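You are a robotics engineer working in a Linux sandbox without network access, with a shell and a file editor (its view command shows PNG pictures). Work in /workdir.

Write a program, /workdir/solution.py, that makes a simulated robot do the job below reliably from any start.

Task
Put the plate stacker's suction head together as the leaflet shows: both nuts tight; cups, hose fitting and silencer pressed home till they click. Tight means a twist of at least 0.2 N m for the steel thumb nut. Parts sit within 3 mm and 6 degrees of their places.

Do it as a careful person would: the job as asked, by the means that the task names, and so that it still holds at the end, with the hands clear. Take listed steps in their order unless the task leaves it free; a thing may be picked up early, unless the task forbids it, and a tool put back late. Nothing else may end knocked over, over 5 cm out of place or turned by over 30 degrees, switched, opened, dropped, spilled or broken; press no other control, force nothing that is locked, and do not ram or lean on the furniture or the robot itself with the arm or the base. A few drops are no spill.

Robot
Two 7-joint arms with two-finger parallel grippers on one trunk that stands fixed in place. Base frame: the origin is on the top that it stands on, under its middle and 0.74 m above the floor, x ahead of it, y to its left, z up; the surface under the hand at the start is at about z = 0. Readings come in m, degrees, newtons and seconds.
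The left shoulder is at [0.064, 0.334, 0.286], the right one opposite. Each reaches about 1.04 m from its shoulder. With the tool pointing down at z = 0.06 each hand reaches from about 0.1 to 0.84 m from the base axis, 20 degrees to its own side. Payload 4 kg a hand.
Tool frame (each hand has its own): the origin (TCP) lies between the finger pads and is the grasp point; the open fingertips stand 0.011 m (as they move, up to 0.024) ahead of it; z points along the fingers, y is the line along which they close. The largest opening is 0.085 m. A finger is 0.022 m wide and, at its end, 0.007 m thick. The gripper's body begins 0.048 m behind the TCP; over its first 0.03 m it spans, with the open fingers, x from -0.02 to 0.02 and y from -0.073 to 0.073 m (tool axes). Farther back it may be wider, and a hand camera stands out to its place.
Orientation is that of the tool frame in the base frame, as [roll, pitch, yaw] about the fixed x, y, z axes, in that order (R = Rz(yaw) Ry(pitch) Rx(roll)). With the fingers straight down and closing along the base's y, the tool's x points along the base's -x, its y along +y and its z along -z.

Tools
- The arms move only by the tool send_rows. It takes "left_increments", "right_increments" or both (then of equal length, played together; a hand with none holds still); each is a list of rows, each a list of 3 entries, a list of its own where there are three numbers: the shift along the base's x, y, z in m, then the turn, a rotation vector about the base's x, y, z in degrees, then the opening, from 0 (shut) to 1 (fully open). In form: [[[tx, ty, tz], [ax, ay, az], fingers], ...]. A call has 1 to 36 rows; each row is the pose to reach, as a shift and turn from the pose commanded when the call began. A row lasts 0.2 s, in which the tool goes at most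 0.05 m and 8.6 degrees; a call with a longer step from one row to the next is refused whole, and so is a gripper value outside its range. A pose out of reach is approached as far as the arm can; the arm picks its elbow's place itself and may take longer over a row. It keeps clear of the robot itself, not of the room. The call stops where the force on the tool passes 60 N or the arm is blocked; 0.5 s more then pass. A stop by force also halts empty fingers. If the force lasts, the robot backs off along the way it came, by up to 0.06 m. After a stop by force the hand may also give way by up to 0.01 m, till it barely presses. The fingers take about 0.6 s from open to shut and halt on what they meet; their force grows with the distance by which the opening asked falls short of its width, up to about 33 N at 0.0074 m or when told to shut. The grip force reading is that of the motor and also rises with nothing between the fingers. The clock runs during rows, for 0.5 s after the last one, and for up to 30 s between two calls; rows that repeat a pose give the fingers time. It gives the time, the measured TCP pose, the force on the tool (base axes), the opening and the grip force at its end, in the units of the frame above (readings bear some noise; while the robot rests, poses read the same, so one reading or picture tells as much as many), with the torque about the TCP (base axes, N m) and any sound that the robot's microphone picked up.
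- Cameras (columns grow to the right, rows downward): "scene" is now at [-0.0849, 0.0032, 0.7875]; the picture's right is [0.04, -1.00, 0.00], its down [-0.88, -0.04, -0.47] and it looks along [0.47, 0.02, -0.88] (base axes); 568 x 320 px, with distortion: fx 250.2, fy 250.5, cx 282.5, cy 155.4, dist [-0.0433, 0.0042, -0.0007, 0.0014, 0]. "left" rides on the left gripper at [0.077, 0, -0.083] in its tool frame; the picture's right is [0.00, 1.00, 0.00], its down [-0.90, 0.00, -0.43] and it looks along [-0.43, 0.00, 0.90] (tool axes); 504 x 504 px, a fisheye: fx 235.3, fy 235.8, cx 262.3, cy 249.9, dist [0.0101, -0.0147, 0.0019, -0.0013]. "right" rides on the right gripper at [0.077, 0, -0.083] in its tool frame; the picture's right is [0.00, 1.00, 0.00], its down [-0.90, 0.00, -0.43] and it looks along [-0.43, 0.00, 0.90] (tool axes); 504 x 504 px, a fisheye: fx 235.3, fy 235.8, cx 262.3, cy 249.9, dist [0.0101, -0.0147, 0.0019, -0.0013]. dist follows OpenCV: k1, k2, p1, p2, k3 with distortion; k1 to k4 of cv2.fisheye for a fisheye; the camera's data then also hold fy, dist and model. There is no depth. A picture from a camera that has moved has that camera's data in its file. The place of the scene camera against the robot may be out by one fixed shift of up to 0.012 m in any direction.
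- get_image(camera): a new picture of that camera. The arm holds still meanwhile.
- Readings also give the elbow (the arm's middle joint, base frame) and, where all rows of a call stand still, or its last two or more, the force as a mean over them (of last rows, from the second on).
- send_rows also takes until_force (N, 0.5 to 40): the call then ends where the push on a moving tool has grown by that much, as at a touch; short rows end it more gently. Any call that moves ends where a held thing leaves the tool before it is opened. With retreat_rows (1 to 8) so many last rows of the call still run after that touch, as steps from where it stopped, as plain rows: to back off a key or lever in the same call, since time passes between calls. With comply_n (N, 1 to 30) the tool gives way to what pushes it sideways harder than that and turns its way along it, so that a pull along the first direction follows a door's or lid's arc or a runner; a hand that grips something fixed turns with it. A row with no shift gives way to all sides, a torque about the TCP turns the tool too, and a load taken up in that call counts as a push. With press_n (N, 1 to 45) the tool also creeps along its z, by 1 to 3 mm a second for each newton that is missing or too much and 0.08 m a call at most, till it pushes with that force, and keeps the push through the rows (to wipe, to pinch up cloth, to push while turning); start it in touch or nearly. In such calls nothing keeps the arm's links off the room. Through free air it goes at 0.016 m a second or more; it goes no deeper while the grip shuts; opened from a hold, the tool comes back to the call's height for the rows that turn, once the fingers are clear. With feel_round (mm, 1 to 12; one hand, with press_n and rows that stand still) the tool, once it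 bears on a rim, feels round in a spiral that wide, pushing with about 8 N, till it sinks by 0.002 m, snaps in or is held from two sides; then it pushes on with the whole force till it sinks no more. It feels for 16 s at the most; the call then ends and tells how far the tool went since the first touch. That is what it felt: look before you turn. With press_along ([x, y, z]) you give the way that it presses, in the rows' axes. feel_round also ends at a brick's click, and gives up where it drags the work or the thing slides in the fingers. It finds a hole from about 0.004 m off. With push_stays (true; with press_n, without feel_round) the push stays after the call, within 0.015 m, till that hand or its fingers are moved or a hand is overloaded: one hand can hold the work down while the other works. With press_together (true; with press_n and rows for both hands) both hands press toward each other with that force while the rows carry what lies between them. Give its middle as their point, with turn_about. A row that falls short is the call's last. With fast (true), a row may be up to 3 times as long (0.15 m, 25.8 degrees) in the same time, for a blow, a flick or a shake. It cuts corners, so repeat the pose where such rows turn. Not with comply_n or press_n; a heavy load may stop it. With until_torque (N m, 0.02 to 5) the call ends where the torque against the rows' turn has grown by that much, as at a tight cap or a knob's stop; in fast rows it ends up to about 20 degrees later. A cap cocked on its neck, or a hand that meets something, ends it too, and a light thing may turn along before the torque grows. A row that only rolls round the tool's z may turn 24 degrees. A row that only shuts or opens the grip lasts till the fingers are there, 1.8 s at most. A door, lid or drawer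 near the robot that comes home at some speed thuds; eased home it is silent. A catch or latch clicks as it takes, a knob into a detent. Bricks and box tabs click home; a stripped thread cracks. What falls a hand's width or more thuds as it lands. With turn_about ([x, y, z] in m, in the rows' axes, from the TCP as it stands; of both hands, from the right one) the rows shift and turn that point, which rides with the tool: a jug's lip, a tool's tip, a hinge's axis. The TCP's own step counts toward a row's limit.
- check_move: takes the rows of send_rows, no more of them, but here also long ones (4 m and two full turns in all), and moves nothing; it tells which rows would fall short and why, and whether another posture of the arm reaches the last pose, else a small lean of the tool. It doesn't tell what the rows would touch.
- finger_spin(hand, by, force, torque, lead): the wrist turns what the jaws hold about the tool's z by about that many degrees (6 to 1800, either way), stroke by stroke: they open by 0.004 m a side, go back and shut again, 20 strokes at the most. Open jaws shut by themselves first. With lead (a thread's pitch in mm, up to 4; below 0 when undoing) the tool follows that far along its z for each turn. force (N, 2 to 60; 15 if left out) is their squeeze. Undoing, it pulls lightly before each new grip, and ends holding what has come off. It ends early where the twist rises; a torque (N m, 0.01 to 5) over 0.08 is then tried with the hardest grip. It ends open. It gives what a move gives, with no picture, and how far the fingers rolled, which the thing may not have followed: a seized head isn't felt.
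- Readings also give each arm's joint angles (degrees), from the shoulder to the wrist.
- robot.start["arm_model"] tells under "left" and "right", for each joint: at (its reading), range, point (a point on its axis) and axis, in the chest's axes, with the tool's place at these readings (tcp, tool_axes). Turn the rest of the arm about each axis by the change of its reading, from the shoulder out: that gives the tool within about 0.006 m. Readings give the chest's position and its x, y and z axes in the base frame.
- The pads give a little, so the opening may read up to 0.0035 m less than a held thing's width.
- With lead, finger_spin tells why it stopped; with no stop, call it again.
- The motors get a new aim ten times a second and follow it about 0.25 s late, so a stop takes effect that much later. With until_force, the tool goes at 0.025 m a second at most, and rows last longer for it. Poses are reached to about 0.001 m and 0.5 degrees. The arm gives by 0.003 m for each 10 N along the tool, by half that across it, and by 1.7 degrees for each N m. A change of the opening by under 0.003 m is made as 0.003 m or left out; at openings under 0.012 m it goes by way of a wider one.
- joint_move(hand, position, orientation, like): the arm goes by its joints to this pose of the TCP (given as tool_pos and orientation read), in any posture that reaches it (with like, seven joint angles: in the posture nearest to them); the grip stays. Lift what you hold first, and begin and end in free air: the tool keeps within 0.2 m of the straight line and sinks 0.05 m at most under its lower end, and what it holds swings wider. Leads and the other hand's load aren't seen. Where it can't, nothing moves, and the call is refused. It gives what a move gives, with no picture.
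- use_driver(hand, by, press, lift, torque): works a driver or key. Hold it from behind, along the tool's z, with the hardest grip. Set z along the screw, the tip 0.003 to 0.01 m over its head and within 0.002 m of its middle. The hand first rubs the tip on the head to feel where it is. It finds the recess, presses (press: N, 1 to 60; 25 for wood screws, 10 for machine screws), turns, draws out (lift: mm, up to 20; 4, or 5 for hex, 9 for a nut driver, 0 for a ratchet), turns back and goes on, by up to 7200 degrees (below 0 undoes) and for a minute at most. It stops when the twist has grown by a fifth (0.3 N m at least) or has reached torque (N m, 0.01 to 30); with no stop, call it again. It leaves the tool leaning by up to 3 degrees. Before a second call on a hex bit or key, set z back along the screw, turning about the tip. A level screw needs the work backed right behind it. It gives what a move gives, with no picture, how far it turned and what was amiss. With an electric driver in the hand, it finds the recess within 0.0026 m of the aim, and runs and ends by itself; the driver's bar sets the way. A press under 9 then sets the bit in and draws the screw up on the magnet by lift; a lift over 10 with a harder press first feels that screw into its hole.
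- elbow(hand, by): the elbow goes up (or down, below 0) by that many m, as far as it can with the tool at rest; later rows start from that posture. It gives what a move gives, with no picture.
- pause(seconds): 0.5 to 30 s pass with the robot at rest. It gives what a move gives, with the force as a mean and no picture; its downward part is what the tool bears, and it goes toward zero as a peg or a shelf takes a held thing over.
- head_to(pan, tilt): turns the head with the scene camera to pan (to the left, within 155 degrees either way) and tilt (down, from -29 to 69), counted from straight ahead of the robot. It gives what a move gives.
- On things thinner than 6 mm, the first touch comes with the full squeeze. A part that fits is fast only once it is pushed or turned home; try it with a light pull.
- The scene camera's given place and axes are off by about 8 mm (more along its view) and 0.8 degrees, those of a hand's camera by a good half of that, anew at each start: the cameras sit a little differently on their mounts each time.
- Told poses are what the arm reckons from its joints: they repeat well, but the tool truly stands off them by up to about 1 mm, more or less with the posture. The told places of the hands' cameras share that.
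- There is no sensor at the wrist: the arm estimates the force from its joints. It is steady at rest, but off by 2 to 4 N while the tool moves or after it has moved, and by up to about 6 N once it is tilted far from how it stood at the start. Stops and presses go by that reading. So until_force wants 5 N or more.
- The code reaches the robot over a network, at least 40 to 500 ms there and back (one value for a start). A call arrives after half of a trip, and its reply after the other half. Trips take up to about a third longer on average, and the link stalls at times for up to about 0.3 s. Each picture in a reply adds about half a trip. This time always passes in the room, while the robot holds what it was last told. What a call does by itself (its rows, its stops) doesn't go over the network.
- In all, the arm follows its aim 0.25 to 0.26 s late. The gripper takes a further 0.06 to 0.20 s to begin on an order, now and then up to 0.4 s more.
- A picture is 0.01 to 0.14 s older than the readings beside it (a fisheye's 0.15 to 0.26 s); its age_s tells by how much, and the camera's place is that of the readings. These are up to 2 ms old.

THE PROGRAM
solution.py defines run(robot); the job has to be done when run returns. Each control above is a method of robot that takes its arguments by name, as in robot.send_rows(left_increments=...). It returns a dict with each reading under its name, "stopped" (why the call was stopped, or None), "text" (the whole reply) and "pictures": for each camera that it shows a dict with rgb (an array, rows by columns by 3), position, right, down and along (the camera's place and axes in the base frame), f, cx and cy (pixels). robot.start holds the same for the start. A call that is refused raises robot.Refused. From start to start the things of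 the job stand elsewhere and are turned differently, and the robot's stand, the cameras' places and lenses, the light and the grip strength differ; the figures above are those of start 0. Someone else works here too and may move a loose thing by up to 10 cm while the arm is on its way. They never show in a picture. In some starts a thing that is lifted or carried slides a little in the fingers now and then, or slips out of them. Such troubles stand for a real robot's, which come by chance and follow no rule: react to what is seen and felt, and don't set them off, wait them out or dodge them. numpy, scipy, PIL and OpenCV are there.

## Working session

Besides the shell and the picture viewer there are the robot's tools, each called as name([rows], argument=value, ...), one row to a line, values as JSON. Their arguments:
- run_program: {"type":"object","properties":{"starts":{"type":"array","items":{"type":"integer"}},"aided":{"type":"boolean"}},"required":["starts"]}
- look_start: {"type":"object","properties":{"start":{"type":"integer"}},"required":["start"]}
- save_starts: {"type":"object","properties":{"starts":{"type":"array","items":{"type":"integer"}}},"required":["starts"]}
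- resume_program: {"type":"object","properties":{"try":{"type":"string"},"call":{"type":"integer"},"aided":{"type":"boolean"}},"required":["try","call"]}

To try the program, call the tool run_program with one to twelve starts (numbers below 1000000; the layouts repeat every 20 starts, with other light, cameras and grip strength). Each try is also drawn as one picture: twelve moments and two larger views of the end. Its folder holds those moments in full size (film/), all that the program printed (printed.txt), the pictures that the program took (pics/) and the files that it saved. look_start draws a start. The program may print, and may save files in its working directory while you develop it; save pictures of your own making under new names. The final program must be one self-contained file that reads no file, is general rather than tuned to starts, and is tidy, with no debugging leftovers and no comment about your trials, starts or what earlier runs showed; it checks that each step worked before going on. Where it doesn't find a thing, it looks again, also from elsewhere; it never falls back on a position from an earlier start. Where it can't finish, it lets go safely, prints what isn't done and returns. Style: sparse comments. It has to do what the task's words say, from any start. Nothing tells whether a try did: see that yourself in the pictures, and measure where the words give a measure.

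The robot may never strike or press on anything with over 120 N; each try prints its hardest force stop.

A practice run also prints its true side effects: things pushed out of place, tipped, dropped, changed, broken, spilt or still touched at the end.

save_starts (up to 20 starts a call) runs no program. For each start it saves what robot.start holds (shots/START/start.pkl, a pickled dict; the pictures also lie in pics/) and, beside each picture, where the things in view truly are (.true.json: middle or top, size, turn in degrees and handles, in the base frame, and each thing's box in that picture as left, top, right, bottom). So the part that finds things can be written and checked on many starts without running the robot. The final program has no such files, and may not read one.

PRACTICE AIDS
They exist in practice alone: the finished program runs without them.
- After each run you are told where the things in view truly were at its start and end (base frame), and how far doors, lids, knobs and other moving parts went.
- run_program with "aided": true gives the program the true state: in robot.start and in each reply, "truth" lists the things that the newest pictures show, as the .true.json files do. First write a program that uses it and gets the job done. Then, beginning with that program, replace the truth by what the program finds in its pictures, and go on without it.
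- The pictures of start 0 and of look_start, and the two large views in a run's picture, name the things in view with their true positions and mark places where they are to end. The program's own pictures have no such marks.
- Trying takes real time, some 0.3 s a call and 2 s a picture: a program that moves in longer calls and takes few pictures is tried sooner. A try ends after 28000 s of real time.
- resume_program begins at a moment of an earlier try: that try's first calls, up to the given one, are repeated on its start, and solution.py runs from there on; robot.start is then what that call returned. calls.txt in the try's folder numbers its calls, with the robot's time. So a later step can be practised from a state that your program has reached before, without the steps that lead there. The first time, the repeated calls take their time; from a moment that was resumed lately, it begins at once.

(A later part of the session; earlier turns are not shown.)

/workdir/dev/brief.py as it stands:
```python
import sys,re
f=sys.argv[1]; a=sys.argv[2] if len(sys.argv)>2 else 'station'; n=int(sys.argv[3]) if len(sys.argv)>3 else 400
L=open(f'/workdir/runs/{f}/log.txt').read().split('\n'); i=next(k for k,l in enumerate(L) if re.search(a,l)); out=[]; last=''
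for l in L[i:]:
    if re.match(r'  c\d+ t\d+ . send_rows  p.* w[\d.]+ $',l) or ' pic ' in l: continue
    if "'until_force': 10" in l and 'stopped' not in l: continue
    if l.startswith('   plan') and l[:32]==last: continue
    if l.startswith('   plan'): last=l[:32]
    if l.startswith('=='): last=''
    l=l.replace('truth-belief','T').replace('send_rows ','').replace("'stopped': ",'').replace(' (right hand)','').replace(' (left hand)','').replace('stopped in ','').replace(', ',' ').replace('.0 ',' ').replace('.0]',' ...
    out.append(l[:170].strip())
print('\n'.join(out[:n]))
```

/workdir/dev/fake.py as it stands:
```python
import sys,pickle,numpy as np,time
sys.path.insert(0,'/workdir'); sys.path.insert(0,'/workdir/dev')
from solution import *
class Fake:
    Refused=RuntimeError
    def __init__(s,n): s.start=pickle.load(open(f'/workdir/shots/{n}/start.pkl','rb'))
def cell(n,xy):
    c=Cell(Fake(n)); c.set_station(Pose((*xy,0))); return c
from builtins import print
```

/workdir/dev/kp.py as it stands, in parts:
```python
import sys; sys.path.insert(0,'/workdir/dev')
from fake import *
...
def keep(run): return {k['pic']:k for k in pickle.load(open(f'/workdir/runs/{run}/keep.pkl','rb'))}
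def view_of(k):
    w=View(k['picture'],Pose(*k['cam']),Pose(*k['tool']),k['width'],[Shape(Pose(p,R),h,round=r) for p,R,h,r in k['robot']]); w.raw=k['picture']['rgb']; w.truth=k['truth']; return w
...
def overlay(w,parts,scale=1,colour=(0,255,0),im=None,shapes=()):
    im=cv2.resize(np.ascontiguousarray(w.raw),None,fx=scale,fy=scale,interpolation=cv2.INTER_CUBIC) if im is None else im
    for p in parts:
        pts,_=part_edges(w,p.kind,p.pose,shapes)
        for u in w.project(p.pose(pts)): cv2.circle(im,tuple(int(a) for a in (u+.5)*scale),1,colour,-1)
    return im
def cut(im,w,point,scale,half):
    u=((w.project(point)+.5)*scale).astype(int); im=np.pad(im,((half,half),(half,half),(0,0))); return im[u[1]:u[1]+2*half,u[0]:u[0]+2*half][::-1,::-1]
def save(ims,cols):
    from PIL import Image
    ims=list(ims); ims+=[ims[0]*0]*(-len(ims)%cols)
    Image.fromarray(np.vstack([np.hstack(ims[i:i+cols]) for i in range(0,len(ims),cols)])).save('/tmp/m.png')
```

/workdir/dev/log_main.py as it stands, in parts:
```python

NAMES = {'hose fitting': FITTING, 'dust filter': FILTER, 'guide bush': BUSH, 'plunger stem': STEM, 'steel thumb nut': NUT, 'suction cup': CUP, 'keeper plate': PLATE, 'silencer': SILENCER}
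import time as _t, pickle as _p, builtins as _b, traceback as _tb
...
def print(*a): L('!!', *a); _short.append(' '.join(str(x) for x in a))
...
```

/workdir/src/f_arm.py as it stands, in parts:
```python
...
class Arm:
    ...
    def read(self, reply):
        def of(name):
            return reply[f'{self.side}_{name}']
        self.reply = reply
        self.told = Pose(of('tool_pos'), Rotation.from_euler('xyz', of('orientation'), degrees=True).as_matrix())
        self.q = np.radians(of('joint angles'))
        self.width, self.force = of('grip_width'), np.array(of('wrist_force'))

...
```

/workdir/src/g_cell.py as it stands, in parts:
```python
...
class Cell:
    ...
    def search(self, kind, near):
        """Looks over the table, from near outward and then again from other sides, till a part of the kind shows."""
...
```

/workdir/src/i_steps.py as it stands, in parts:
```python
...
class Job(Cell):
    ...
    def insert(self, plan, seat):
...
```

```bash
cd /workdir; python dev/brief.py 020_start7 '== thumb nut' 70
```

```text
== thumb nut [0 78 80] cpu 43
plan left stage tilt 30 short 0 low 1.7 open 39 cost 1.3 onward 0.1 to [123.7 126.3 0] [0. 0. 1.]
measured thumb nut [-198.3 10.3 7.9] tilt 0 share 0.79 T [-1 0.7 0.1] tilt 0
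c277 t548 l {until_force: 6} p[128.7 117.4 28.8] F[-1 4 5] w25.3
plan left seat tilt 0 short 0 low 4 open 39 cost 0.1
measured thumb nut [124.1 125.4 7.5] tilt 0 share 0.78 T [-0.5 -0.3 0.5] tilt 0
in hand T [0.3 0.1 -0.2] tilt 1
c293 t574 l {until_force: 8} p[0.1 78 108.2] F[1 2 4] w25.3
left 0.8
c294 t633 l finger_sp {by: 720 lead: 1.25 torque: 0.45} p[0.1 78.1 105.3] F[1 -0 0] w38.4 {fingers rolled: 720.0 strokes: 6}
c297 t694 l finger_sp {by: 720 lead: 1.25 torque: 0.45} p[0 78 102.1] F[1 0 0] w36.5 {fingers rolled: 720.0 strokes: 6}
c300 t754 l finger_sp {by: 720 lead: 1.25 torque: 0.45} p[0.2 77.5 99.4] F[1 1 1] w36.5 {fingers rolled: 720.0 strokes: 6}
c303 t800 l finger_sp {by: 720 lead: 1.25 torque: 0.45} p[0.6 78.3 102.4] F[1 1 0] w36.5 {the twist at the wrist rose to the torque asked for fingers rolled: 183.0 stro
c306 t887 l finger_sp {by: 720 lead: 1.25 torque: 0.45} p[0.1 77.4 103.6] F[1 1 0] w38.4 {the twist at the wrist rose to the torque asked for fingers rolled: 639.0 stro
shows True 0.74 [0.5 -0.1 -0.4] T [0.4 0.1 -0.5] tilt 0
== thumb nut [0 -78 80] cpu 49
plan right stage tilt 0 short 0 low 1.5 open 39 cost 0.7 onward 1.6 to [123.7 126.3 0] [0. 0. 1.]
measured thumb nut [-130.9 -349.4 7.6] tilt 0 share 0.79 T [-0.4 1.4 0.4] tilt 0
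c344 t972 r {until_force: 6} p[123.7 126.2 25.3] F[-0 -1 4] w25.6
plan left seat tilt 0 short 0 low 4 open 39 cost 1.6
measured thumb nut [123.9 127.2 7.6] tilt 0 share 0.75 T [-0.3 -0.2 0.4] tilt 0
!! thumb nut: it slipped out of the fingers
plan left stage tilt 90 short 0 low -7 open 29 cost 2.9 onward 6.2 to [124.7 18.8 12.7] [0. 1. 0.]
measured thumb nut [191.8 118.1 7.7] tilt 0 share 0.43 T [-3.1 3 4.3] tilt 90
plan left stage tilt 30 short 0 low 1.7 open 39 cost 1.2 onward 1 to [123.7 126.3 0] [0. 0. 1.]
measured thumb nut [192.6 116.8 7.8] tilt 0 share 0.26 T [-3.9 4.3 4.2] tilt 90
measured thumb nut [191.3 117.9 7.9] tilt 0 share 0.34 T [-2.6 3.2 4.1] tilt 90
!! thumb nut: the fingers did not close on it
plan None
measured thumb nut [197.3 114.7 11.9] tilt 87 share 0.34 T [-2.6 3.3 0.1] tilt 90
plan right drag tilt 0 short 0 low 0 open 0 cost 0.6 onward 20 to [136.7 138.7 11.5] [-0.3 -1.   0. ]
measured thumb nut [197.3 114.1 11.2] tilt 85 share 0.42 T [-2.7 4 0.8] tilt 90
c499 t1342 r {until_force: 8} p[195.4 108.8 48.3] F[0 0 1] w0 {row 13: F}
c501 t1347 r {until_force: 25} p[133.1 125.8 46.6] F[1 0 0] w0
plan left seat tilt 0 short 0 low 4 open 39 cost 1.9
measured thumb nut [187.9 119.7 12.4] tilt 91 share 0.42 T [-2.2 3.3 -0.4] tilt 90
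plan left stage tilt 90 short 0 low -7 open 29 cost 2 onward 6.2 to [124.7 18.8 12.7] [0. 1. 0.]
measured thumb nut [188.3 120.6 13] tilt 91 share 0.34 T [-2.6 2.5 -1] tilt 90
c532 t1420 l {until_force: 6} p[124.7 25.7 30.5] F[1 1 3] w15.2
plan left stage tilt 30 short 0 low 2.5 open 39 cost 2.2 onward 1.3 to [123.7 126.3 0] [0. 0. 1.]
measured thumb nut [125.5 25.2 7.6] tilt 0 share 0.45 T [0.1 0.9 4.4] tilt 90
plan left seat tilt 0 short 0 low 4 open 39 cost 1.2
measured thumb nut [126 24.2 7.4] tilt 0 share 0.45 T [-0.4 1.8 4.6] tilt 90
!! thumb nut: it slipped out of the fingers
measured thumb nut [137.2 24.2 7.5] tilt 0 share 0.56 T [-0.6 1.9 4.5] tilt 90
!! thumb nut: it slipped out of the fingers
shows False 0 [-0 -0.1 -0.4] T [-1.2 156.1 -0.5] tilt 0
shows False 0 [0.4 -0.4 -1.2] T [-1.2 156.1 -4] tilt 0
shows False 0 [-0.1 -0.1 -0.4] T [-1.2 156.1 -7.5] tilt 0
measured thumb nut [142.9 61.6 7.1] tilt 0 share 0.67 T [-0.3 1.4 0.9] tilt 180
in hand T [-1.2 0.3 -0.3] tilt 180
c586 t1526 l {until_force: 8} p[0.4 -78.1 106.4] F[0 -1 0] w24.9
left -1.9
c587 t1572 l finger_sp {by: 720 lead: 1.25 torque: 0.45} p[0.5 -78.4 109.6] F[1 1 1] w14.8 {the grip shut on nothing fingers rolled: 460.0 strokes: 4}
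c590 t1636 l finger_sp {by: 720 lead: 1.25 torque: 0.45} p[0 -79.1 103.1] F[1 -0 -1] w38.4 {fingers rolled: 720.0 strokes: 6}
c593 t1696 l finger_sp {by: 720 lead: 1.25 torque: 0.45} p[-1.2 -78.2 102.2] F[0 1 1] w36.5 {fingers rolled: 720.0 strokes: 6}
c596 t1757 l finger_sp {by: 720 lead: 1.25 torque: 0.45} p[-0.2 -78 101.4] F[0 -1 -0] w36.5 {fingers rolled: 720.0 strokes: 6}
c599 t1818 l finger_sp {by: 720 lead: 1.25 torque: 0.45} p[-0.1 -77.9 101.7] F[1 0 1] w36.5 {fingers rolled: 720.0 strokes: 6}
c602 t1879 l finger_sp {by: 720 lead: 1.25 torque: 0.45} p[0 -78.6 101.6] F[0 -0 -0] w36.5 {fingers rolled: 720.0 strokes: 6}
c605 t1939 l finger_sp {by: 720 lead: 1.25 torque: 0.45} p[0.2 -78.2 103.3] F[-0 0 -0] w37.2 {fingers rolled: 720.0 strokes: 6}
c608 t2000 l finger_sp {by: 720 lead: 1.25 torque: 0.45} p[0.1 -77.8 102] F[-0 -1 -1] w37.2 {fingers rolled: 720.0 strokes: 6}
c611 t2061 l finger_sp {by: 720 lead: 1.25 torque: 0.45} p[-0.6 -78.3 101.9] F[-0 -0 1] w36.5 {fingers rolled: 720.0 strokes: 6}
c614 t2122 l finger_sp {by: 720 lead: 1.25 torque: 0.45} p[0 -78 102.3] F[0 0 -0] w36.5 {fingers rolled: 720.0 strokes: 6}
c617 t2182 l finger_sp {by: 720 lead: 1.25 torque: 0.45} p[-0.5 -78.5 102.4] F[0 0 0] w36.5 {fingers rolled: 720.0 strokes: 6}
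c620 t2243 l finger_sp {by: 720 lead: 1.25 torque: 0.45} p[0 -77.6 101.6] F[0 -0 0] w36.5 {fingers rolled: 720.0 strokes: 6}
!! thumb nut: it does not get tight
shows True 0.59 [-0.4 0.2 -0] T [-1.2 1.1 -0.5] tilt 180
c630 t2259 l {until_force: 8} p[1 -77.9 102.6] F[0 -2 1] w36.9
c631 t2318 l finger_sp {by: 720 lead: 1.25 torque: 0.45} p[0.1 -78.1 103.1] F[1 0 1] w36.5 {fingers rolled: 720.0 strokes: 6}
c634 t2379 l finger_sp {by: 720 lead: 1.25 torque: 0.45} p[-0.8 -78.4 101.4] F[0 -0 -0] w37.2 {fingers rolled: 720.0 strokes: 6}
```

```bash
cd /workdir; python dev/brief.py 020_start12 '== keeper' 60
```

```text
== keeper plate [0 0 67] cpu 180
plan left seat tilt 0 short 0 low 1 open 70 cost 0.2
measured keeper plate [99.9 260.1 14.7] tilt 0 share 0.94 T [-0.3 -0.3 0.3] tilt 0
in hand T [-0.2 -0.9 0.4] tilt 1
c388 t827 l {until_force: 8} p[0.2 0.3 87.3] F[0 0 4] w56.2
left -0.7
shows True 0.89 [-0.1 0.1 -1.5] T [-0.5 -0.3 0] tilt 0
== thumb nut [0 78 80] cpu 181
plan left seat tilt 0 short 0 low 4 open 39 cost 0.1
measured thumb nut [92.7 -96.6 7.6] tilt 0 share 0.61 T [-0.2 -0.7 0.4] tilt 0
!! thumb nut: it slipped out of the fingers
measured thumb nut [68.9 -129.2 7.6] tilt 0 share 0.69 T [-1.4 -0.1 0.4] tilt 180
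in hand T [-1.1 -1.2 0.4] tilt 180
c418 t872 l {until_force: 8} p[0.1 77.2 112.2] F[-0 -1 1] w25.7 {row 7: F}
c419 t882 l {press_n: 10 feel_round: 4} p[-0.8 77.7 100.1] F[1 2 2] w24.2 {row 5: it sank and bears again or is held from two sides the left tool went since the first t
c420 t883 l {until_force: 8} p[-0.6 77.5 106.3] F[-0 1 -0] w24.2
left -1.9
c421 t937 l finger_sp {by: 720 lead: 1.25 torque: 0.45} p[-1.1 77.9 104.2] F[0 -0 2] w35.9 {fingers rolled: 720.0 strokes: 5}
c423 t945 l  p[-1.8 78.1 102.9] F[0 0 2] w35.9 {left hand out of reach approached as far as the arm can: row 30 (row 30: joint 6 7 at its end (1 is at the shoulder); sh
c424 t1014 l finger_sp {by: 720 lead: 1.25 torque: 0.45} p[0 78.3 103.6] F[0 -0 -0] w37.1 {fingers rolled: 720.0 strokes: 6}
c427 t1070 l finger_sp {by: 720 lead: 1.25 torque: 0.45} p[-0.6 77.6 103] F[-1 -0 1] w37.1 {fingers rolled: 720.0 strokes: 5}
c429 t1078 l  p[-2.2 78.2 102.3] F[0 -1 2] w37.1 {left hand out of reach approached as far as the arm can: row 30 (row 30: joint 6 7 at its end (1 is at the shoulder);
c430 t1146 l finger_sp {by: 720 lead: 1.25 torque: 0.45} p[0.1 78.5 102.7] F[-1 0 2] w35.9 {fingers rolled: 720.0 strokes: 6}
c433 t1203 l finger_sp {by: 720 lead: 1.25 torque: 0.45} p[-1.1 77.8 101.9] F[-0 -2 0] w37.8 {fingers rolled: 720.0 strokes: 5}
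c435 t1211 l  p[-2.4 78 102.6] F[-1 -1 0] w37.8 {left hand out of reach approached as far as the arm can: row 30 (row 30: joint 6 7 at its end (1 is at the shoulder); s
c436 t1280 l finger_sp {by: 720 lead: 1.25 torque: 0.45} p[-0.5 78.4 103.4] F[-0 -1 1] w37.8 {fingers rolled: 720.0 strokes: 6}
c439 t1336 l finger_sp {by: 720 lead: 1.25 torque: 0.45} p[-1 77.5 101.5] F[-1 0 1] w37.8 {fingers rolled: 720.0 strokes: 5}
c441 t1344 l  p[-1.1 77.7 102.1] F[-1 2 1] w37.8 {left hand out of reach approached as far as the arm can: row 29 (row 29: joint 6 7 at its end (1 is at the shoulder);
c442 t1404 l finger_sp {by: 720 lead: 1.25 torque: 0.45} p[0.7 78.3 101.8] F[-1 0 1] w37.8 {fingers rolled: 700.0 strokes: 5}
c444 t1406 l  p[-1.5 78 101.8] F[-0 0 1] w37.8 {left hand out of reach approached as far as the arm can: row 4 (row 4: joint 6 7 at its end (1 is at the shoulder); shor
c445 t1474 l finger_sp {by: 720 lead: 1.25 torque: 0.45} p[-0.4 77.3 101.8] F[0 0 0] w38.2 {fingers rolled: 720.0 strokes: 6}
c448 t1531 l finger_sp {by: 720 lead: 1.25 torque: 0.45} p[-0.2 77.6 102.4] F[0 0 1] w38.2 {fingers rolled: 720.0 strokes: 5}
c450 t1539 l  p[-2.7 78.3 102.6] F[1 -1 1] w38.2 {left hand out of reach approached as far as the arm can: row 30 (row 30: joint 6 7 at its end (1 is at the shoulder);
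c451 t1607 l finger_sp {by: 720 lead: 1.25 torque: 0.45} p[-0.2 78.2 102.4] F[-0 -0 0] w38.2 {fingers rolled: 720.0 strokes: 6}
c454 t1664 l finger_sp {by: 720 lead: 1.25 torque: 0.45} p[-0.7 77.4 101.9] F[1 -0 -0] w38.2 {fingers rolled: 720.0 strokes: 5}
c456 t1672 l  p[-2.6 77.9 102.6] F[-1 -0 1] w38.2 {left hand out of reach approached as far as the arm can: row 30 (row 30: joint 6 7 at its end (1 is at the shoulder);
!! thumb nut: it does not get tight
shows False 0.92 [-0.6 -0.9 -2.5] T [-1.1 -0.3 -0.5] tilt 180
shows True 0.53 [0.3 -0.6 1.4] T [-1.1 -0.3 -4] tilt 180
c465 t1688 l {until_force: 8} p[-0.5 77.9 102.7] F[-2 0 2] w37.4
c466 t1747 l finger_sp {by: 720 lead: 1.25 torque: 0.45} p[0.1 78.4 101.6] F[0 -0 -0] w38.2 {fingers rolled: 720.0 strokes: 6}
c469 t1807 l finger_sp {by: 720 lead: 1.25 torque: 0.45} p[-0.2 77.8 103.4] F[0 0 1] w38.2 {fingers rolled: 720.0 strokes: 6}
c472 t1868 l finger_sp {by: 720 lead: 1.25 torque: 0.45} p[-0.7 77.8 101.5] F[-2 -1 1] w37.8 {fingers rolled: 720.0 strokes: 6}
c475 t1928 l finger_sp {by: 720 lead: 1.25 torque: 0.45} p[-0.3 78.4 103.5] F[-1 -2 0] w37.8 {fingers rolled: 720.0 strokes: 6}
c478 t1989 l finger_sp {by: 720 lead: 1.25 torque: 0.45} p[-0.3 77.5 101.9] F[0 0 1] w35.9 {fingers rolled: 720.0 strokes: 6}
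c481 t2049 l finger_sp {by: 720 lead: 1.25 torque: 0.45} p[-0.4 77.9 103.2] F[-0 -0 1] w35.9 {fingers rolled: 720.0 strokes: 6}
c484 t2110 l finger_sp {by: 720 lead: 1.25 torque: 0.45} p[0.9 78 103.3] F[-1 0 1] w35.9 {fingers rolled: 720.0 strokes: 6}
c487 t2170 l finger_sp {by: 720 lead: 1.25 torque: 0.45} p[-0.2 77.2 103.2] F[-1 -1 2] w35.9 {fingers rolled: 720.0 strokes: 6}
c490 t2230 l finger_sp {by: 720 lead: 1.25 torque: 0.45} p[-0.7 78.5 101.6] F[-1 -0 0] w35.9 {fingers rolled: 720.0 strokes: 6}
c493 t2290 l finger_sp {by: 720 lead: 1.25 torque: 0.45} p[-0.4 78 103.3] F[-1 0 2] w35.9 {fingers rolled: 720.0 strokes: 6}
c496 t2351 l finger_sp {by: 720 lead: 1.25 torque: 0.45} p[-1.2 77.8 102.8] F[-0 -1 0] w35.9 {fingers rolled: 720.0 strokes: 6}
c499 t2411 l finger_sp {by: 720 lead: 1.25 torque: 0.45} p[-0.3 78.2 102.8] F[-2 -0 1] w35.9 {fingers rolled: 720.0 strokes: 6}
measured thumb nut [166.3 -181.8 7.7] tilt 0 share 0.77 T [0.2 -0.4 0.3] tilt 0
in hand T [-0.5 -0.3 -0] tilt 0
c518 t2441 l {until_force: 8} p[-0.4 77.8 115.7] F[-0 -1 2] w25.7 {row 6: F}
c519 t2458 l {press_n: 10 feel_round: 4} p[0.9 77.2 114.7] F[1 3 9] w24.2 {the left tool went since the first touch: [0.0009 -0.0003 -0.0009]}
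c520 t2459 l {until_force: 8} p[0.7 77.1 114.7] F[0 -0 3] w24.2 {row 3: F}
c521 t2476 l {press_n: 10 feel_round: 4} p[0 76.3 114.7] F[2 0 6] w24.2 {the left tool went since the first touch: [-0.0005 -0.0011 -0.0001]}
c522 t2477 l {until_force: 8} p[-0.8 77 114.6] F[1 -1 2] w24.2 {row 3: F}
c523 t2494 l {press_n: 10 feel_round: 8} p[-1.1 70.9 114.6] F[4 2 7] w24.2 {the left tool went since the first touch: [-0.0006 -0.0061 -0.0001]}
```

```bash
cd /workdir; grep -n -E "pic |measured thumb|== thumb|slipped" runs/020_start12/log.txt | sed -n '/== thumb/,+16p' | head -24 | cut -c1-150; grep -n -E "pic |measured thumb|== thumb|slipped" runs/020_start7/log.txt | sed -n '/== thumb nut \[0.0, -78/,+50p' | head -60 | cut -c1-150
```

```text
384:== thumb nut [0.0, 78.0, 80.0] cpu 181
387:  c395 pic 83 left
388:   measured thumb nut [92.7, -96.6, 7.6] tilt 0 share 0.61 truth-belief [-0.2, -0.7, 0.4] tilt 0
394:!! thumb nut: it slipped out of the fingers
397:  c404 pic 84 left
400:  c407 pic 85 left
401:   measured thumb nut [68.9, -129.2, 7.6] tilt 0 share 0.69 truth-belief [-1.4, -0.1, 0.4] tilt 180
408:  c416 pic 86 left
454:  c461 pic 87 left
498:  c506 pic 88 left
499:   measured thumb nut [166.3, -181.8, 7.7] tilt 0 share 0.77 truth-belief [0.2, -0.4, 0.3] tilt 0
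506:  c516 pic 89 left
520:  c529 pic 90 left
563:  c575 pic 91 left
564:   measured thumb nut [74.6, -381.9, 12.7] tilt 90 share 0.35 truth-belief [80.9, 217.7, -4.7] tilt 0
567:  c582 pic 92 right
568:   measured thumb nut [75.4, -385.5, 12.9] tilt 90 share 0.33 truth-belief [80.2, 221.2, -4.9] tilt 0
298:== thumb nut [0.0, -78.0, 80.0] cpu 49
300:  c314 pic 47 left
301:  c316 pic 48 left
302:  c322 pic 49 right
303:  c324 pic 50 right
304:  c326 pic 51 right
305:  c329 pic 52 right
308:  c333 pic 53 right
309:   measured thumb nut [-130.9, -349.4, 7.6] tilt 0 share 0.79 truth-belief [-0.4, 1.4, 0.4] tilt 0
322:  c354 pic 54 left
323:   measured thumb nut [123.9, 127.2, 7.6] tilt 0 share 0.75 truth-belief [-0.3, -0.2, 0.4] tilt 0
330:!! thumb nut: it slipped out of the fingers
333:  c365 pic 55 left
334:  c367 pic 56 left
335:  c369 pic 57 left
336:  c371 pic 58 left
337:  c373 pic 59 left
338:  c375 pic 60 left
341:  c378 pic 61 left
342:   measured thumb nut [191.8, 118.1, 7.7] tilt 0 share 0.43 truth-belief [-3.1, 3.0, 4.3] tilt 90
345:  c382 pic 62 left
346:   measured thumb nut [192.6, 116.8, 7.8] tilt 0 share 0.26 truth-belief [-3.9, 4.3, 4.2] tilt 90
348:  c385 pic 63 left
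349:   measured thumb nut [191.3, 117.9, 7.9] tilt 0 share 0.34 truth-belief [-2.6, 3.2, 4.1] tilt 90
359:  c395 pic 64 left
360:  c397 pic 65 left
361:  c399 pic 66 left
362:  c401 pic 67 left
363:  c403 pic 68 left
364:  c405 pic 69 left
365:  c407 pic 70 left
366:  c409 pic 71 left
367:  c411 pic 72 left
368:  c414 pic 73 left
369:  c416 pic 74 left
370:  c418 pic 75 left
371:  c420 pic 76 left
372:  c422 pic 77 left
374:  c427 pic 78 right
375:  c431 pic 79 right
376:  c434 pic 80 right
377:  c437 pic 81 right
378:  c440 pic 82 right
379:  c442 pic 83 right
380:  c447 pic 84 left
381:  c450 pic 85 left
382:  c456 pic 86 right
383:  c460 pic 87 right
384:  c462 pic 88 right
385:  c468 pic 89 left
386:  c474 pic 90 right
```

```bash
cd /workdir; cat > /tmp/a.py <<'E'
import sys; sys.path.insert(0,'/workdir/dev')
from kp import *
ims=[]
def nutcrop(run,pics,near=None):
    ks=keep(run)
    for n in pics:
        k=ks[n]; w=view_of(k)
        ts=[t for t in w.truth if t['name']=='steel thumb nut']
        t=min(ts,key=lambda t:np.linalg.norm(np.array(t['centre'])-w.cam.p))
        print(run,n,{a:t[a] for a in t if a not in('name',)})
        im=overlay(w,[],5); ims.append(cut(im,w,np.array(t['centre']),5,150))
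nutcrop('020_start12',[83,84,85,88])
nutcrop('020_start7',[53,54,61,62,63])
ks=keep('020_start7')
import re
L=open('/workdir/runs/020_start7/log.txt').read().split('\n')
last=None;out=[]
for l in L:
    m=re.search(r'pic (\d+)',l)
    if m:last=int(m.group(1))
    if 'measured thumb' in l and ('tilt 180' in l or 'tilt 90' in l): out.append((last,l[-9:]))
print(out[:16])
nutcrop('020_start7',[o[0] for o in out if '180' in o[1]][:1]+[o[0] for o in out[5:7]])
save(ims,4)
E
python /tmp/a.py
```

```text
020_start12 83 {'centre': [0.457, -0.222, 0.008], 'size': [0.026, 0.026, 0.015], 'yaw': -39.0, 'tilt': 0, 'foot_top_z': [0.0, 0.015]}
020_start12 84 {'centre': [0.358, -0.169, 0.008], 'size': [0.026, 0.026, 0.015], 'yaw': 100.0, 'tilt': 180, 'foot_top_z': [0.0, 0.015]}
020_start12 85 {'centre': [0.457, -0.222, 0.008], 'size': [0.026, 0.026, 0.015], 'yaw': -39.0, 'tilt': 0, 'foot_top_z': [0.0, 0.015]}
020_start12 88 {'centre': [0.457, -0.222, 0.008], 'size': [0.026, 0.026, 0.015], 'yaw': -39.0, 'tilt': 0, 'foot_top_z': [0.0, 0.015]}
020_start7 53 {'centre': [0.059, -0.588, 0.008], 'size': [0.026, 0.026, 0.015], 'yaw': -114.0, 'tilt': 0, 'foot_top_z': [0.0, 0.015]}
020_start7 54 {'centre': [0.19, -0.162, 0.08], 'size': [0.026, 0.026, 0.015], 'yaw': -120.0, 'tilt': 0, 'foot_top_z': [0.072, 0.087]}
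020_start7 61 {'centre': [0.379, -0.119, 0.012], 'size': [0.026, 0.026, 0.015], 'yaw': 30.0, 'tilt': 90, 'foot_top_z': [-0.005, 0.029]}
020_start7 62 {'centre': [0.19, -0.162, 0.08], 'size': [0.026, 0.026, 0.015], 'yaw': -120.0, 'tilt': 0, 'foot_top_z': [0.072, 0.087]}
020_start7 63 {'centre': [0.379, -0.119, 0.012], 'size': [0.026, 0.026, 0.015], 'yaw': 30.0, 'tilt': 90, 'foot_top_z': [-0.005, 0.029]}
[(61, '] tilt 90'), (62, '] tilt 90'), (63, '] tilt 90'), (98, '] tilt 90'), (99, '] tilt 90'), (104, '] tilt 90'), (105, '] tilt 90'), (106, '] tilt 90'), (107, '] tilt 90'), (111, '] tilt 90'), (113, ' tilt 180')]
020_start7 113 {'centre': [0.333, -0.177, 0.008], 'size': [0.026, 0.026, 0.015], 'yaw': -105.0, 'tilt': 180, 'foot_top_z': [0.0, 0.015]}
020_start7 104 {'centre': [0.19, -0.162, 0.08], 'size': [0.026, 0.026, 0.015], 'yaw': -120.0, 'tilt': 0, 'foot_top_z': [0.072, 0.087]}
020_start7 105 {'centre': [0.19, -0.162, 0.08], 'size': [0.026, 0.026, 0.015], 'yaw': -120.0, 'tilt': 0, 'foot_top_z': [0.072, 0.087]}Traceback (most recent call last):
  File "/tmp/a.py", line 24, in <module>
    save(ims,4)
    ~~~~^^^^^^^
  File "/workdir/dev/kp.py", line 25, in save
    Image.fromarray(np.vstack([np.hstack(ims[i:i+cols]) for i in range(0,len(ims),cols)])).save('/tmp/m.png')
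                               ~~~~~~~~~^^^^^^^^^^^^^^^
    return _nx.concatenate(arrs, 1, dtype=dtype, casting=casting)
           ~~~~~~~~~~~~~~~^^^^^^^^^^^^^^^^^^^^^^^^^^^^^^^^^^^^^^^
ValueError: all the input array dimensions except for the concatenation axis must match exactly, but along dimension 0, the array at index 0 has size 300 and the array at index 3 has size 0
```

View /tmp/m.png

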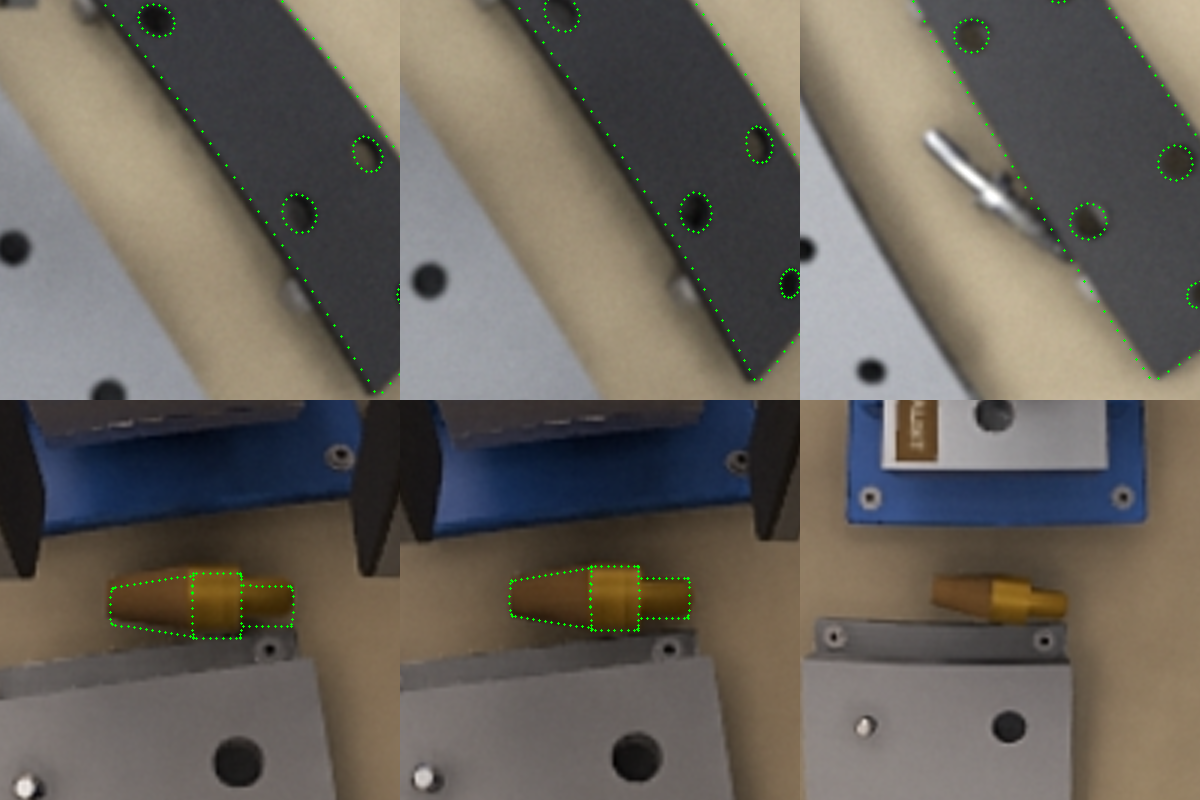

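```bash
cd /workdir; cat > /tmp/a.py <<'E'
import sys; sys.path.insert(0,'/workdir/dev')
from kp import *
ims=[]
def nutcrop(run,pics,near=None):
    ks=keep(run)
    for n in pics:
        k=ks[n]; w=view_of(k)
        ts=[t for t in w.truth if t['name']=='steel thumb nut']
        t=min(ts,key=lambda t:np.linalg.norm((np.array(t['centre'])-w.tool.p)[:2]))
        print(run,n,t['tilt'],round(np.linalg.norm(t['centre']-w.cam.p),3))
        im=overlay(w,[],5); ims.append(cut(im,w,np.array(t['centre']),5,150))
nutcrop('020_start12',[83,84,85,88])
nutcrop('020_start7',[53,54,113,61,62,63,104,106])
save(ims,4)
E
python /tmp/a.py
```

```text
020_start12 83 0 0.166
020_start12 84 180 0.243
020_start12 85 180 0.165
020_start12 88 0 0.166
020_start7 53 0 0.176
020_start7 54 0 0.173
020_start7 113 180 0.173
020_start7 61 90 0.18
020_start7 62 90 0.153
020_start7 63 90 0.179
020_start7 104 90 0.169
020_start7 106 90 0.179
```

View /tmp/m.png

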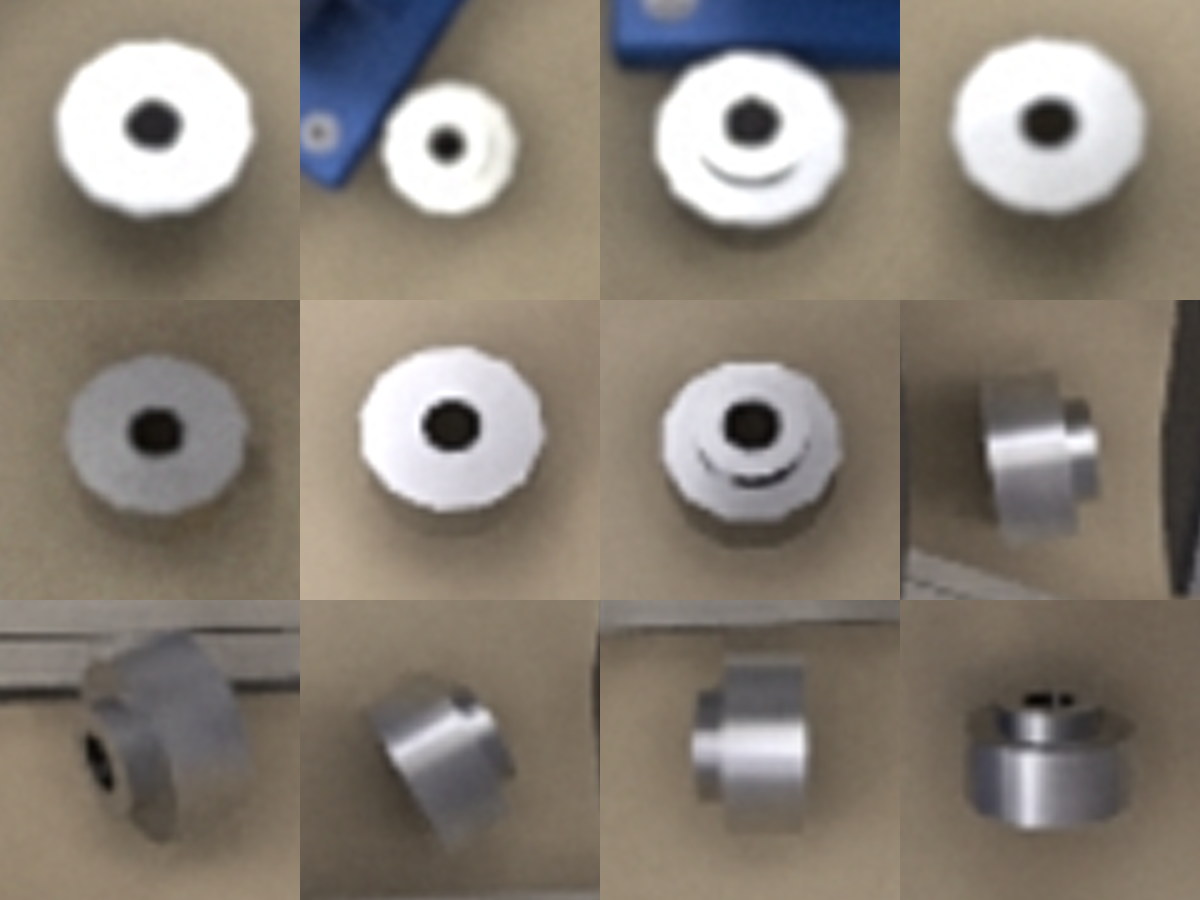

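```bash
cd /workdir; grep -n -m1 '!!' runs/020_start11/log.txt; python dev/brief.py 020_start11 '== plunger' 110
```

```text
121:!! guide bush: the right arm does not get there
== plunger stem [17 36 35] cpu 35
plan right seat tilt 0 short 0 low 36 open 24 cost 0.2
measured plunger stem [4.2 216.3 38.4] tilt 0 share 0.77 T [-0 0.8 0.6] tilt 0
in hand T [0.8 0.1 -0.4] tilt 0
c192 t387 r {until_force: 8} p[17 36 95.9] F[2 -1 5] w9.6
left 0.4
shows True 0.82 [-0.2 -0.1 -0.2] T [0.3 1 0.5] tilt 0
== plunger stem [17 -36 35] cpu 36
plan right seat tilt 0 short 0 low 36 open 24 cost 0.2
measured plunger stem [4 259 38.6] tilt 0 share 0.51 T [0.1 0.1 0.4] tilt 0
in hand T [-0.3 0 -0.4] tilt 0
c209 t414 r {until_force: 8} p[17.2 -36.3 96.3] F[0 -1 2] w9.9 {row 14: F}
left 0.8
shows True 0.75 [-0.5 -0.8 0.1] T [0 -0 0.5] tilt 0
== plunger stem [-17 36 35] cpu 37
plan right seat tilt 0 short 0 low 36 open 24 cost 0.3
measured plunger stem [2.5 300.9 38.6] tilt 1 share 0.46 T [1.7 0.1 0.4] tilt 0
in hand T [-0.4 -0.8 -1] tilt 1
c227 t441 r {until_force: 8} p[-16.5 35.4 122] F[3 -1 2] w9.9 {row 7: F}
c228 t455 r {press_n: 10 feel_round: 4} p[-11.5 34.1 109.4] F[1 -0 1] w9.9 {row 5: it sank and bears again or is held from two sides the right tool went since the first
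c229 t456 r {until_force: 8} p[-10.7 35.2 108.5] F[1 1 -1] w9.9 {row 3: F}
c230 t473 r {press_n: 10 feel_round: 4} p[-7.2 38.3 101] F[-1 3 7] w9.9 {the right tool went since the first touch: [0.0031 0.0032 -0.0067]}
c231 t475 r {until_force: 8} p[-6.3 37.4 99.8] F[1 -1 -0] w9.9 {row 3: F}
c232 t492 r {press_n: 10 feel_round: 8} p[-1.1 41.4 97.7] F[-1 2 10] w9.9 {the right tool went since the first touch: [0.0058 0.0036 -0.0013]}
left 3.0
shows False 0.23 [0.2 -0.4 0.6] T [18.3 -0.9 -4.5] tilt 105
c239 t502 r {until_force: 8} p[-16.7 35.6 117.9] F[2 -1 -0] w0
!! plunger stem: it is not in its seat
shows False 0.26 [-0.3 -0.3 0.7] T [18.3 -0.9 -4.5] tilt 105
measured plunger stem [3.7 343 38.5] tilt 0 share 0.79 T [0.5 0 0.5] tilt 0
in hand T [0.9 -0.5 -0.8] tilt 0
c260 t537 r {until_force: 8} p[-17.2 36.2 96.3] F[1 -1 1] w9.6 {row 14: F}
left 0.8
shows True 0.68 [-0.3 0.3 -0.6] T [0.3 0.1 0.5] tilt 0
== plunger stem [-17 -36 35] cpu 39
plan right stage tilt 105 short 0 low 33.7 open 24 cost 1.5 onward 4.8 to [108.6 47.5 11.3] [ 0.5  0.9 -0.1]
!! plunger stem: it is not where it was seen
plan left drag tilt 25 short 0 low -9.3 open 0 cost 2.7 onward 20 to [184.6 277.7 11.3] [ 0.   1.  -0.1]
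measured plunger stem [130.1 275.7 7.2] tilt 94 share 0.48 T [-112 -240.6 60.8] tilt 0
measured plunger stem [129.2 276 7.9] tilt 94 share 0.36 T [-111.1 -241 60.1] tilt 0
c467 t1025 l {until_force: 8} p[151.6 251.8 26.3] F[1 0 1] w0
!! plunger stem: the fingertips did not meet its top
plan None
measured plunger stem [127.8 271.2 6.9] tilt 98 share 0.43 T [-109.6 -236.2 61.1] tilt 0
!! plunger stem: none was found that can be taken
plan left drag tilt 25 short 0 low -9.3 open 0 cost 1.7 onward 20 to [185.2 333 11.3] [-0.  -1.  -0.1]
measured plunger stem [131.7 274.7 8.6] tilt 96 share 0.5 T [-113.5 -239.7 59.4] tilt 0
c596 t1310 l {until_force: 8} p[149.2 289.4 28.2] F[2 1 -1] w0
!! plunger stem: the fingertips did not meet its top
measured plunger stem [125.8 207.2 8.1] tilt 99 share 0.45 T [-107.7 -172.2 59.9] tilt 0
plan None
!! plunger stem: there is no way to take it
plan left drag tilt 25 short 0 low -9.3 open 0 cost 3 onward 20 to [177.3 330.6 11.3] [-0.1 -1.  -0.1]
!! plunger stem: it is not where it was seen
measured plunger stem [130.4 271.6 7.9] tilt 97 share 0.52 T [-112.3 -236.6 60.1] tilt 0
c630 t1390 l {until_force: 8} p[152.7 301 26.9] F[1 0 -1] w0
!! plunger stem: the fingertips did not meet its top
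measured plunger stem [128.1 202.1 6.8] tilt 98 share 0.35 T [-109.9 -167 61.2] tilt 0
plan None
!! plunger stem: there is no way to take it
plan left drag tilt 25 short 0 low -9.3 open 0 cost 5.4 onward 20 to [187 272.3 11.3] [-0.1  1.  -0.1]
measured plunger stem [129.9 270.7 8.4] tilt 88 share 0.33 T [-111.7 -235.6 59.6] tilt 0
measured plunger stem [130.1 270.3 8.8] tilt 88 share 0.36 T [-111.9 -235.3 59.2] tilt 0
c660 t1467 l {until_force: 8} p[150.2 290.2 26.4] F[1 0 2] w0
!! plunger stem: the fingertips did not meet its top
measured plunger stem [130.2 277.6 8] tilt 97 share 0.47 T [-112 -242.5 60] tilt 0
c676 t1496 l {until_force: 8} p[147.7 321.3 28.6] F[0 1 5] w0
c678 t1501 l {until_force: 25} p[203.7 354 27.3] F[1 0 0] w0
measured plunger stem [122.7 203.2 11.3] tilt 104 share 0.29 T [-104.6 -168.2 56.7] tilt 0
plan left drag tilt 0 short 0 low 0 open 0 cost 0.7 onward 20 to [175.3 204.4 19.2] [ 0.1  1.  -0.2]
c685 t1532 l {until_force: 8} p[122.4 198.8 41.8] F[1 2 1] w0 {row 13: F}
c687 t1537 l {until_force: 25} p[178.7 232 40.3] F[2 2 0] w0
plan left stage tilt 90 short 0 low 32.5 open 24 cost 0.6 onward 4.7 to [124.7 107.7 11.3] [-0.  -1.  -0.1]
!! plunger stem: it is not where it was seen
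plan None
measured plunger stem [136 241.7 7.7] tilt 96 share 0.08 T [-117.9 -206.6 60.3] tilt 0
plan left stage tilt 105 short 0 low 13.1 open 12 cost 2.9 onward 4.8 to [108.6 47.5 11.3] [ 0.5  0.9 -0.1]
measured plunger stem [143.6 270.2 8.1] tilt 98 share 0.34 T [-125.4 -235.2 59.9] tilt 0
plan left drag tilt 0 short 0 low 0 open 0 cost 0.6 onward 20 to [201.5 270.6 12.5] [-0.1  1.  -0.1]
measured plunger stem [146.9 264.3 9.4] tilt 99 share 0.32 T [-128.7 -229.2 58.6] tilt 0
c743 t1699 l {until_force: 8} p[148.4 260 37.1] F[5 2 1] w0
!! plunger stem: the fingertips did not meet its top
measured plunger stem [134 210 11] tilt 103 share 0.12 T [-115.9 -174.9 57] tilt 0
c753 t1725 l {until_force: 8} p[135.1 214.7 41.9] F[4 0 1] w0 {row 13: F}
c755 t1730 l {until_force: 25} p[190.5 181.3 39.9] F[3 0 1] w0
measured plunger stem [139 198.8 9.3] tilt 80 share 0.1 T [-120.8 -163.8 58.7] tilt 0
c761 t1746 l {until_force: 8} p[137.5 228.4 41.3] F[3 1 0] w0 {row 13: F}
c763 t1749 l {until_force: 25} p[136 248 41.7] F[3 -3 6] w0
plan None
measured plunger stem [124.9 257 7.7] tilt 96 share 0 T [-106.8 -221.9 60.3] tilt 0
!! plunger stem: it is not where it was seen
!! plunger stem: it is not where it was seen
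plan left drag tilt 0 short 0 low 0 open 0 cost 0.4 onward 20 to [196.5 279.1 23.3] [ 0.2  1.  -0.1]
measured plunger stem [128.2 302.7 19.5] tilt 96 share 0.17 T [-110 -267.7 48.5] tilt 0
plan left stage tilt 90 short 0 low 36.5 open 24 cost 1.4 onward 4.7 to [108.6 47.5 11.3] [ 0.5  0.9 -0.1]
!! plunger stem: the fingers did not close on it
!! plunger stem: it is not where it was seen
!! plunger stem: none was found that can be taken
!! Stopped: the plunger stem could not be fitted.
!! Not done: plunger stem keeper plate thumb nut thumb nut suction cup suction cup suction cup suction cup hose fitting silencer.
```

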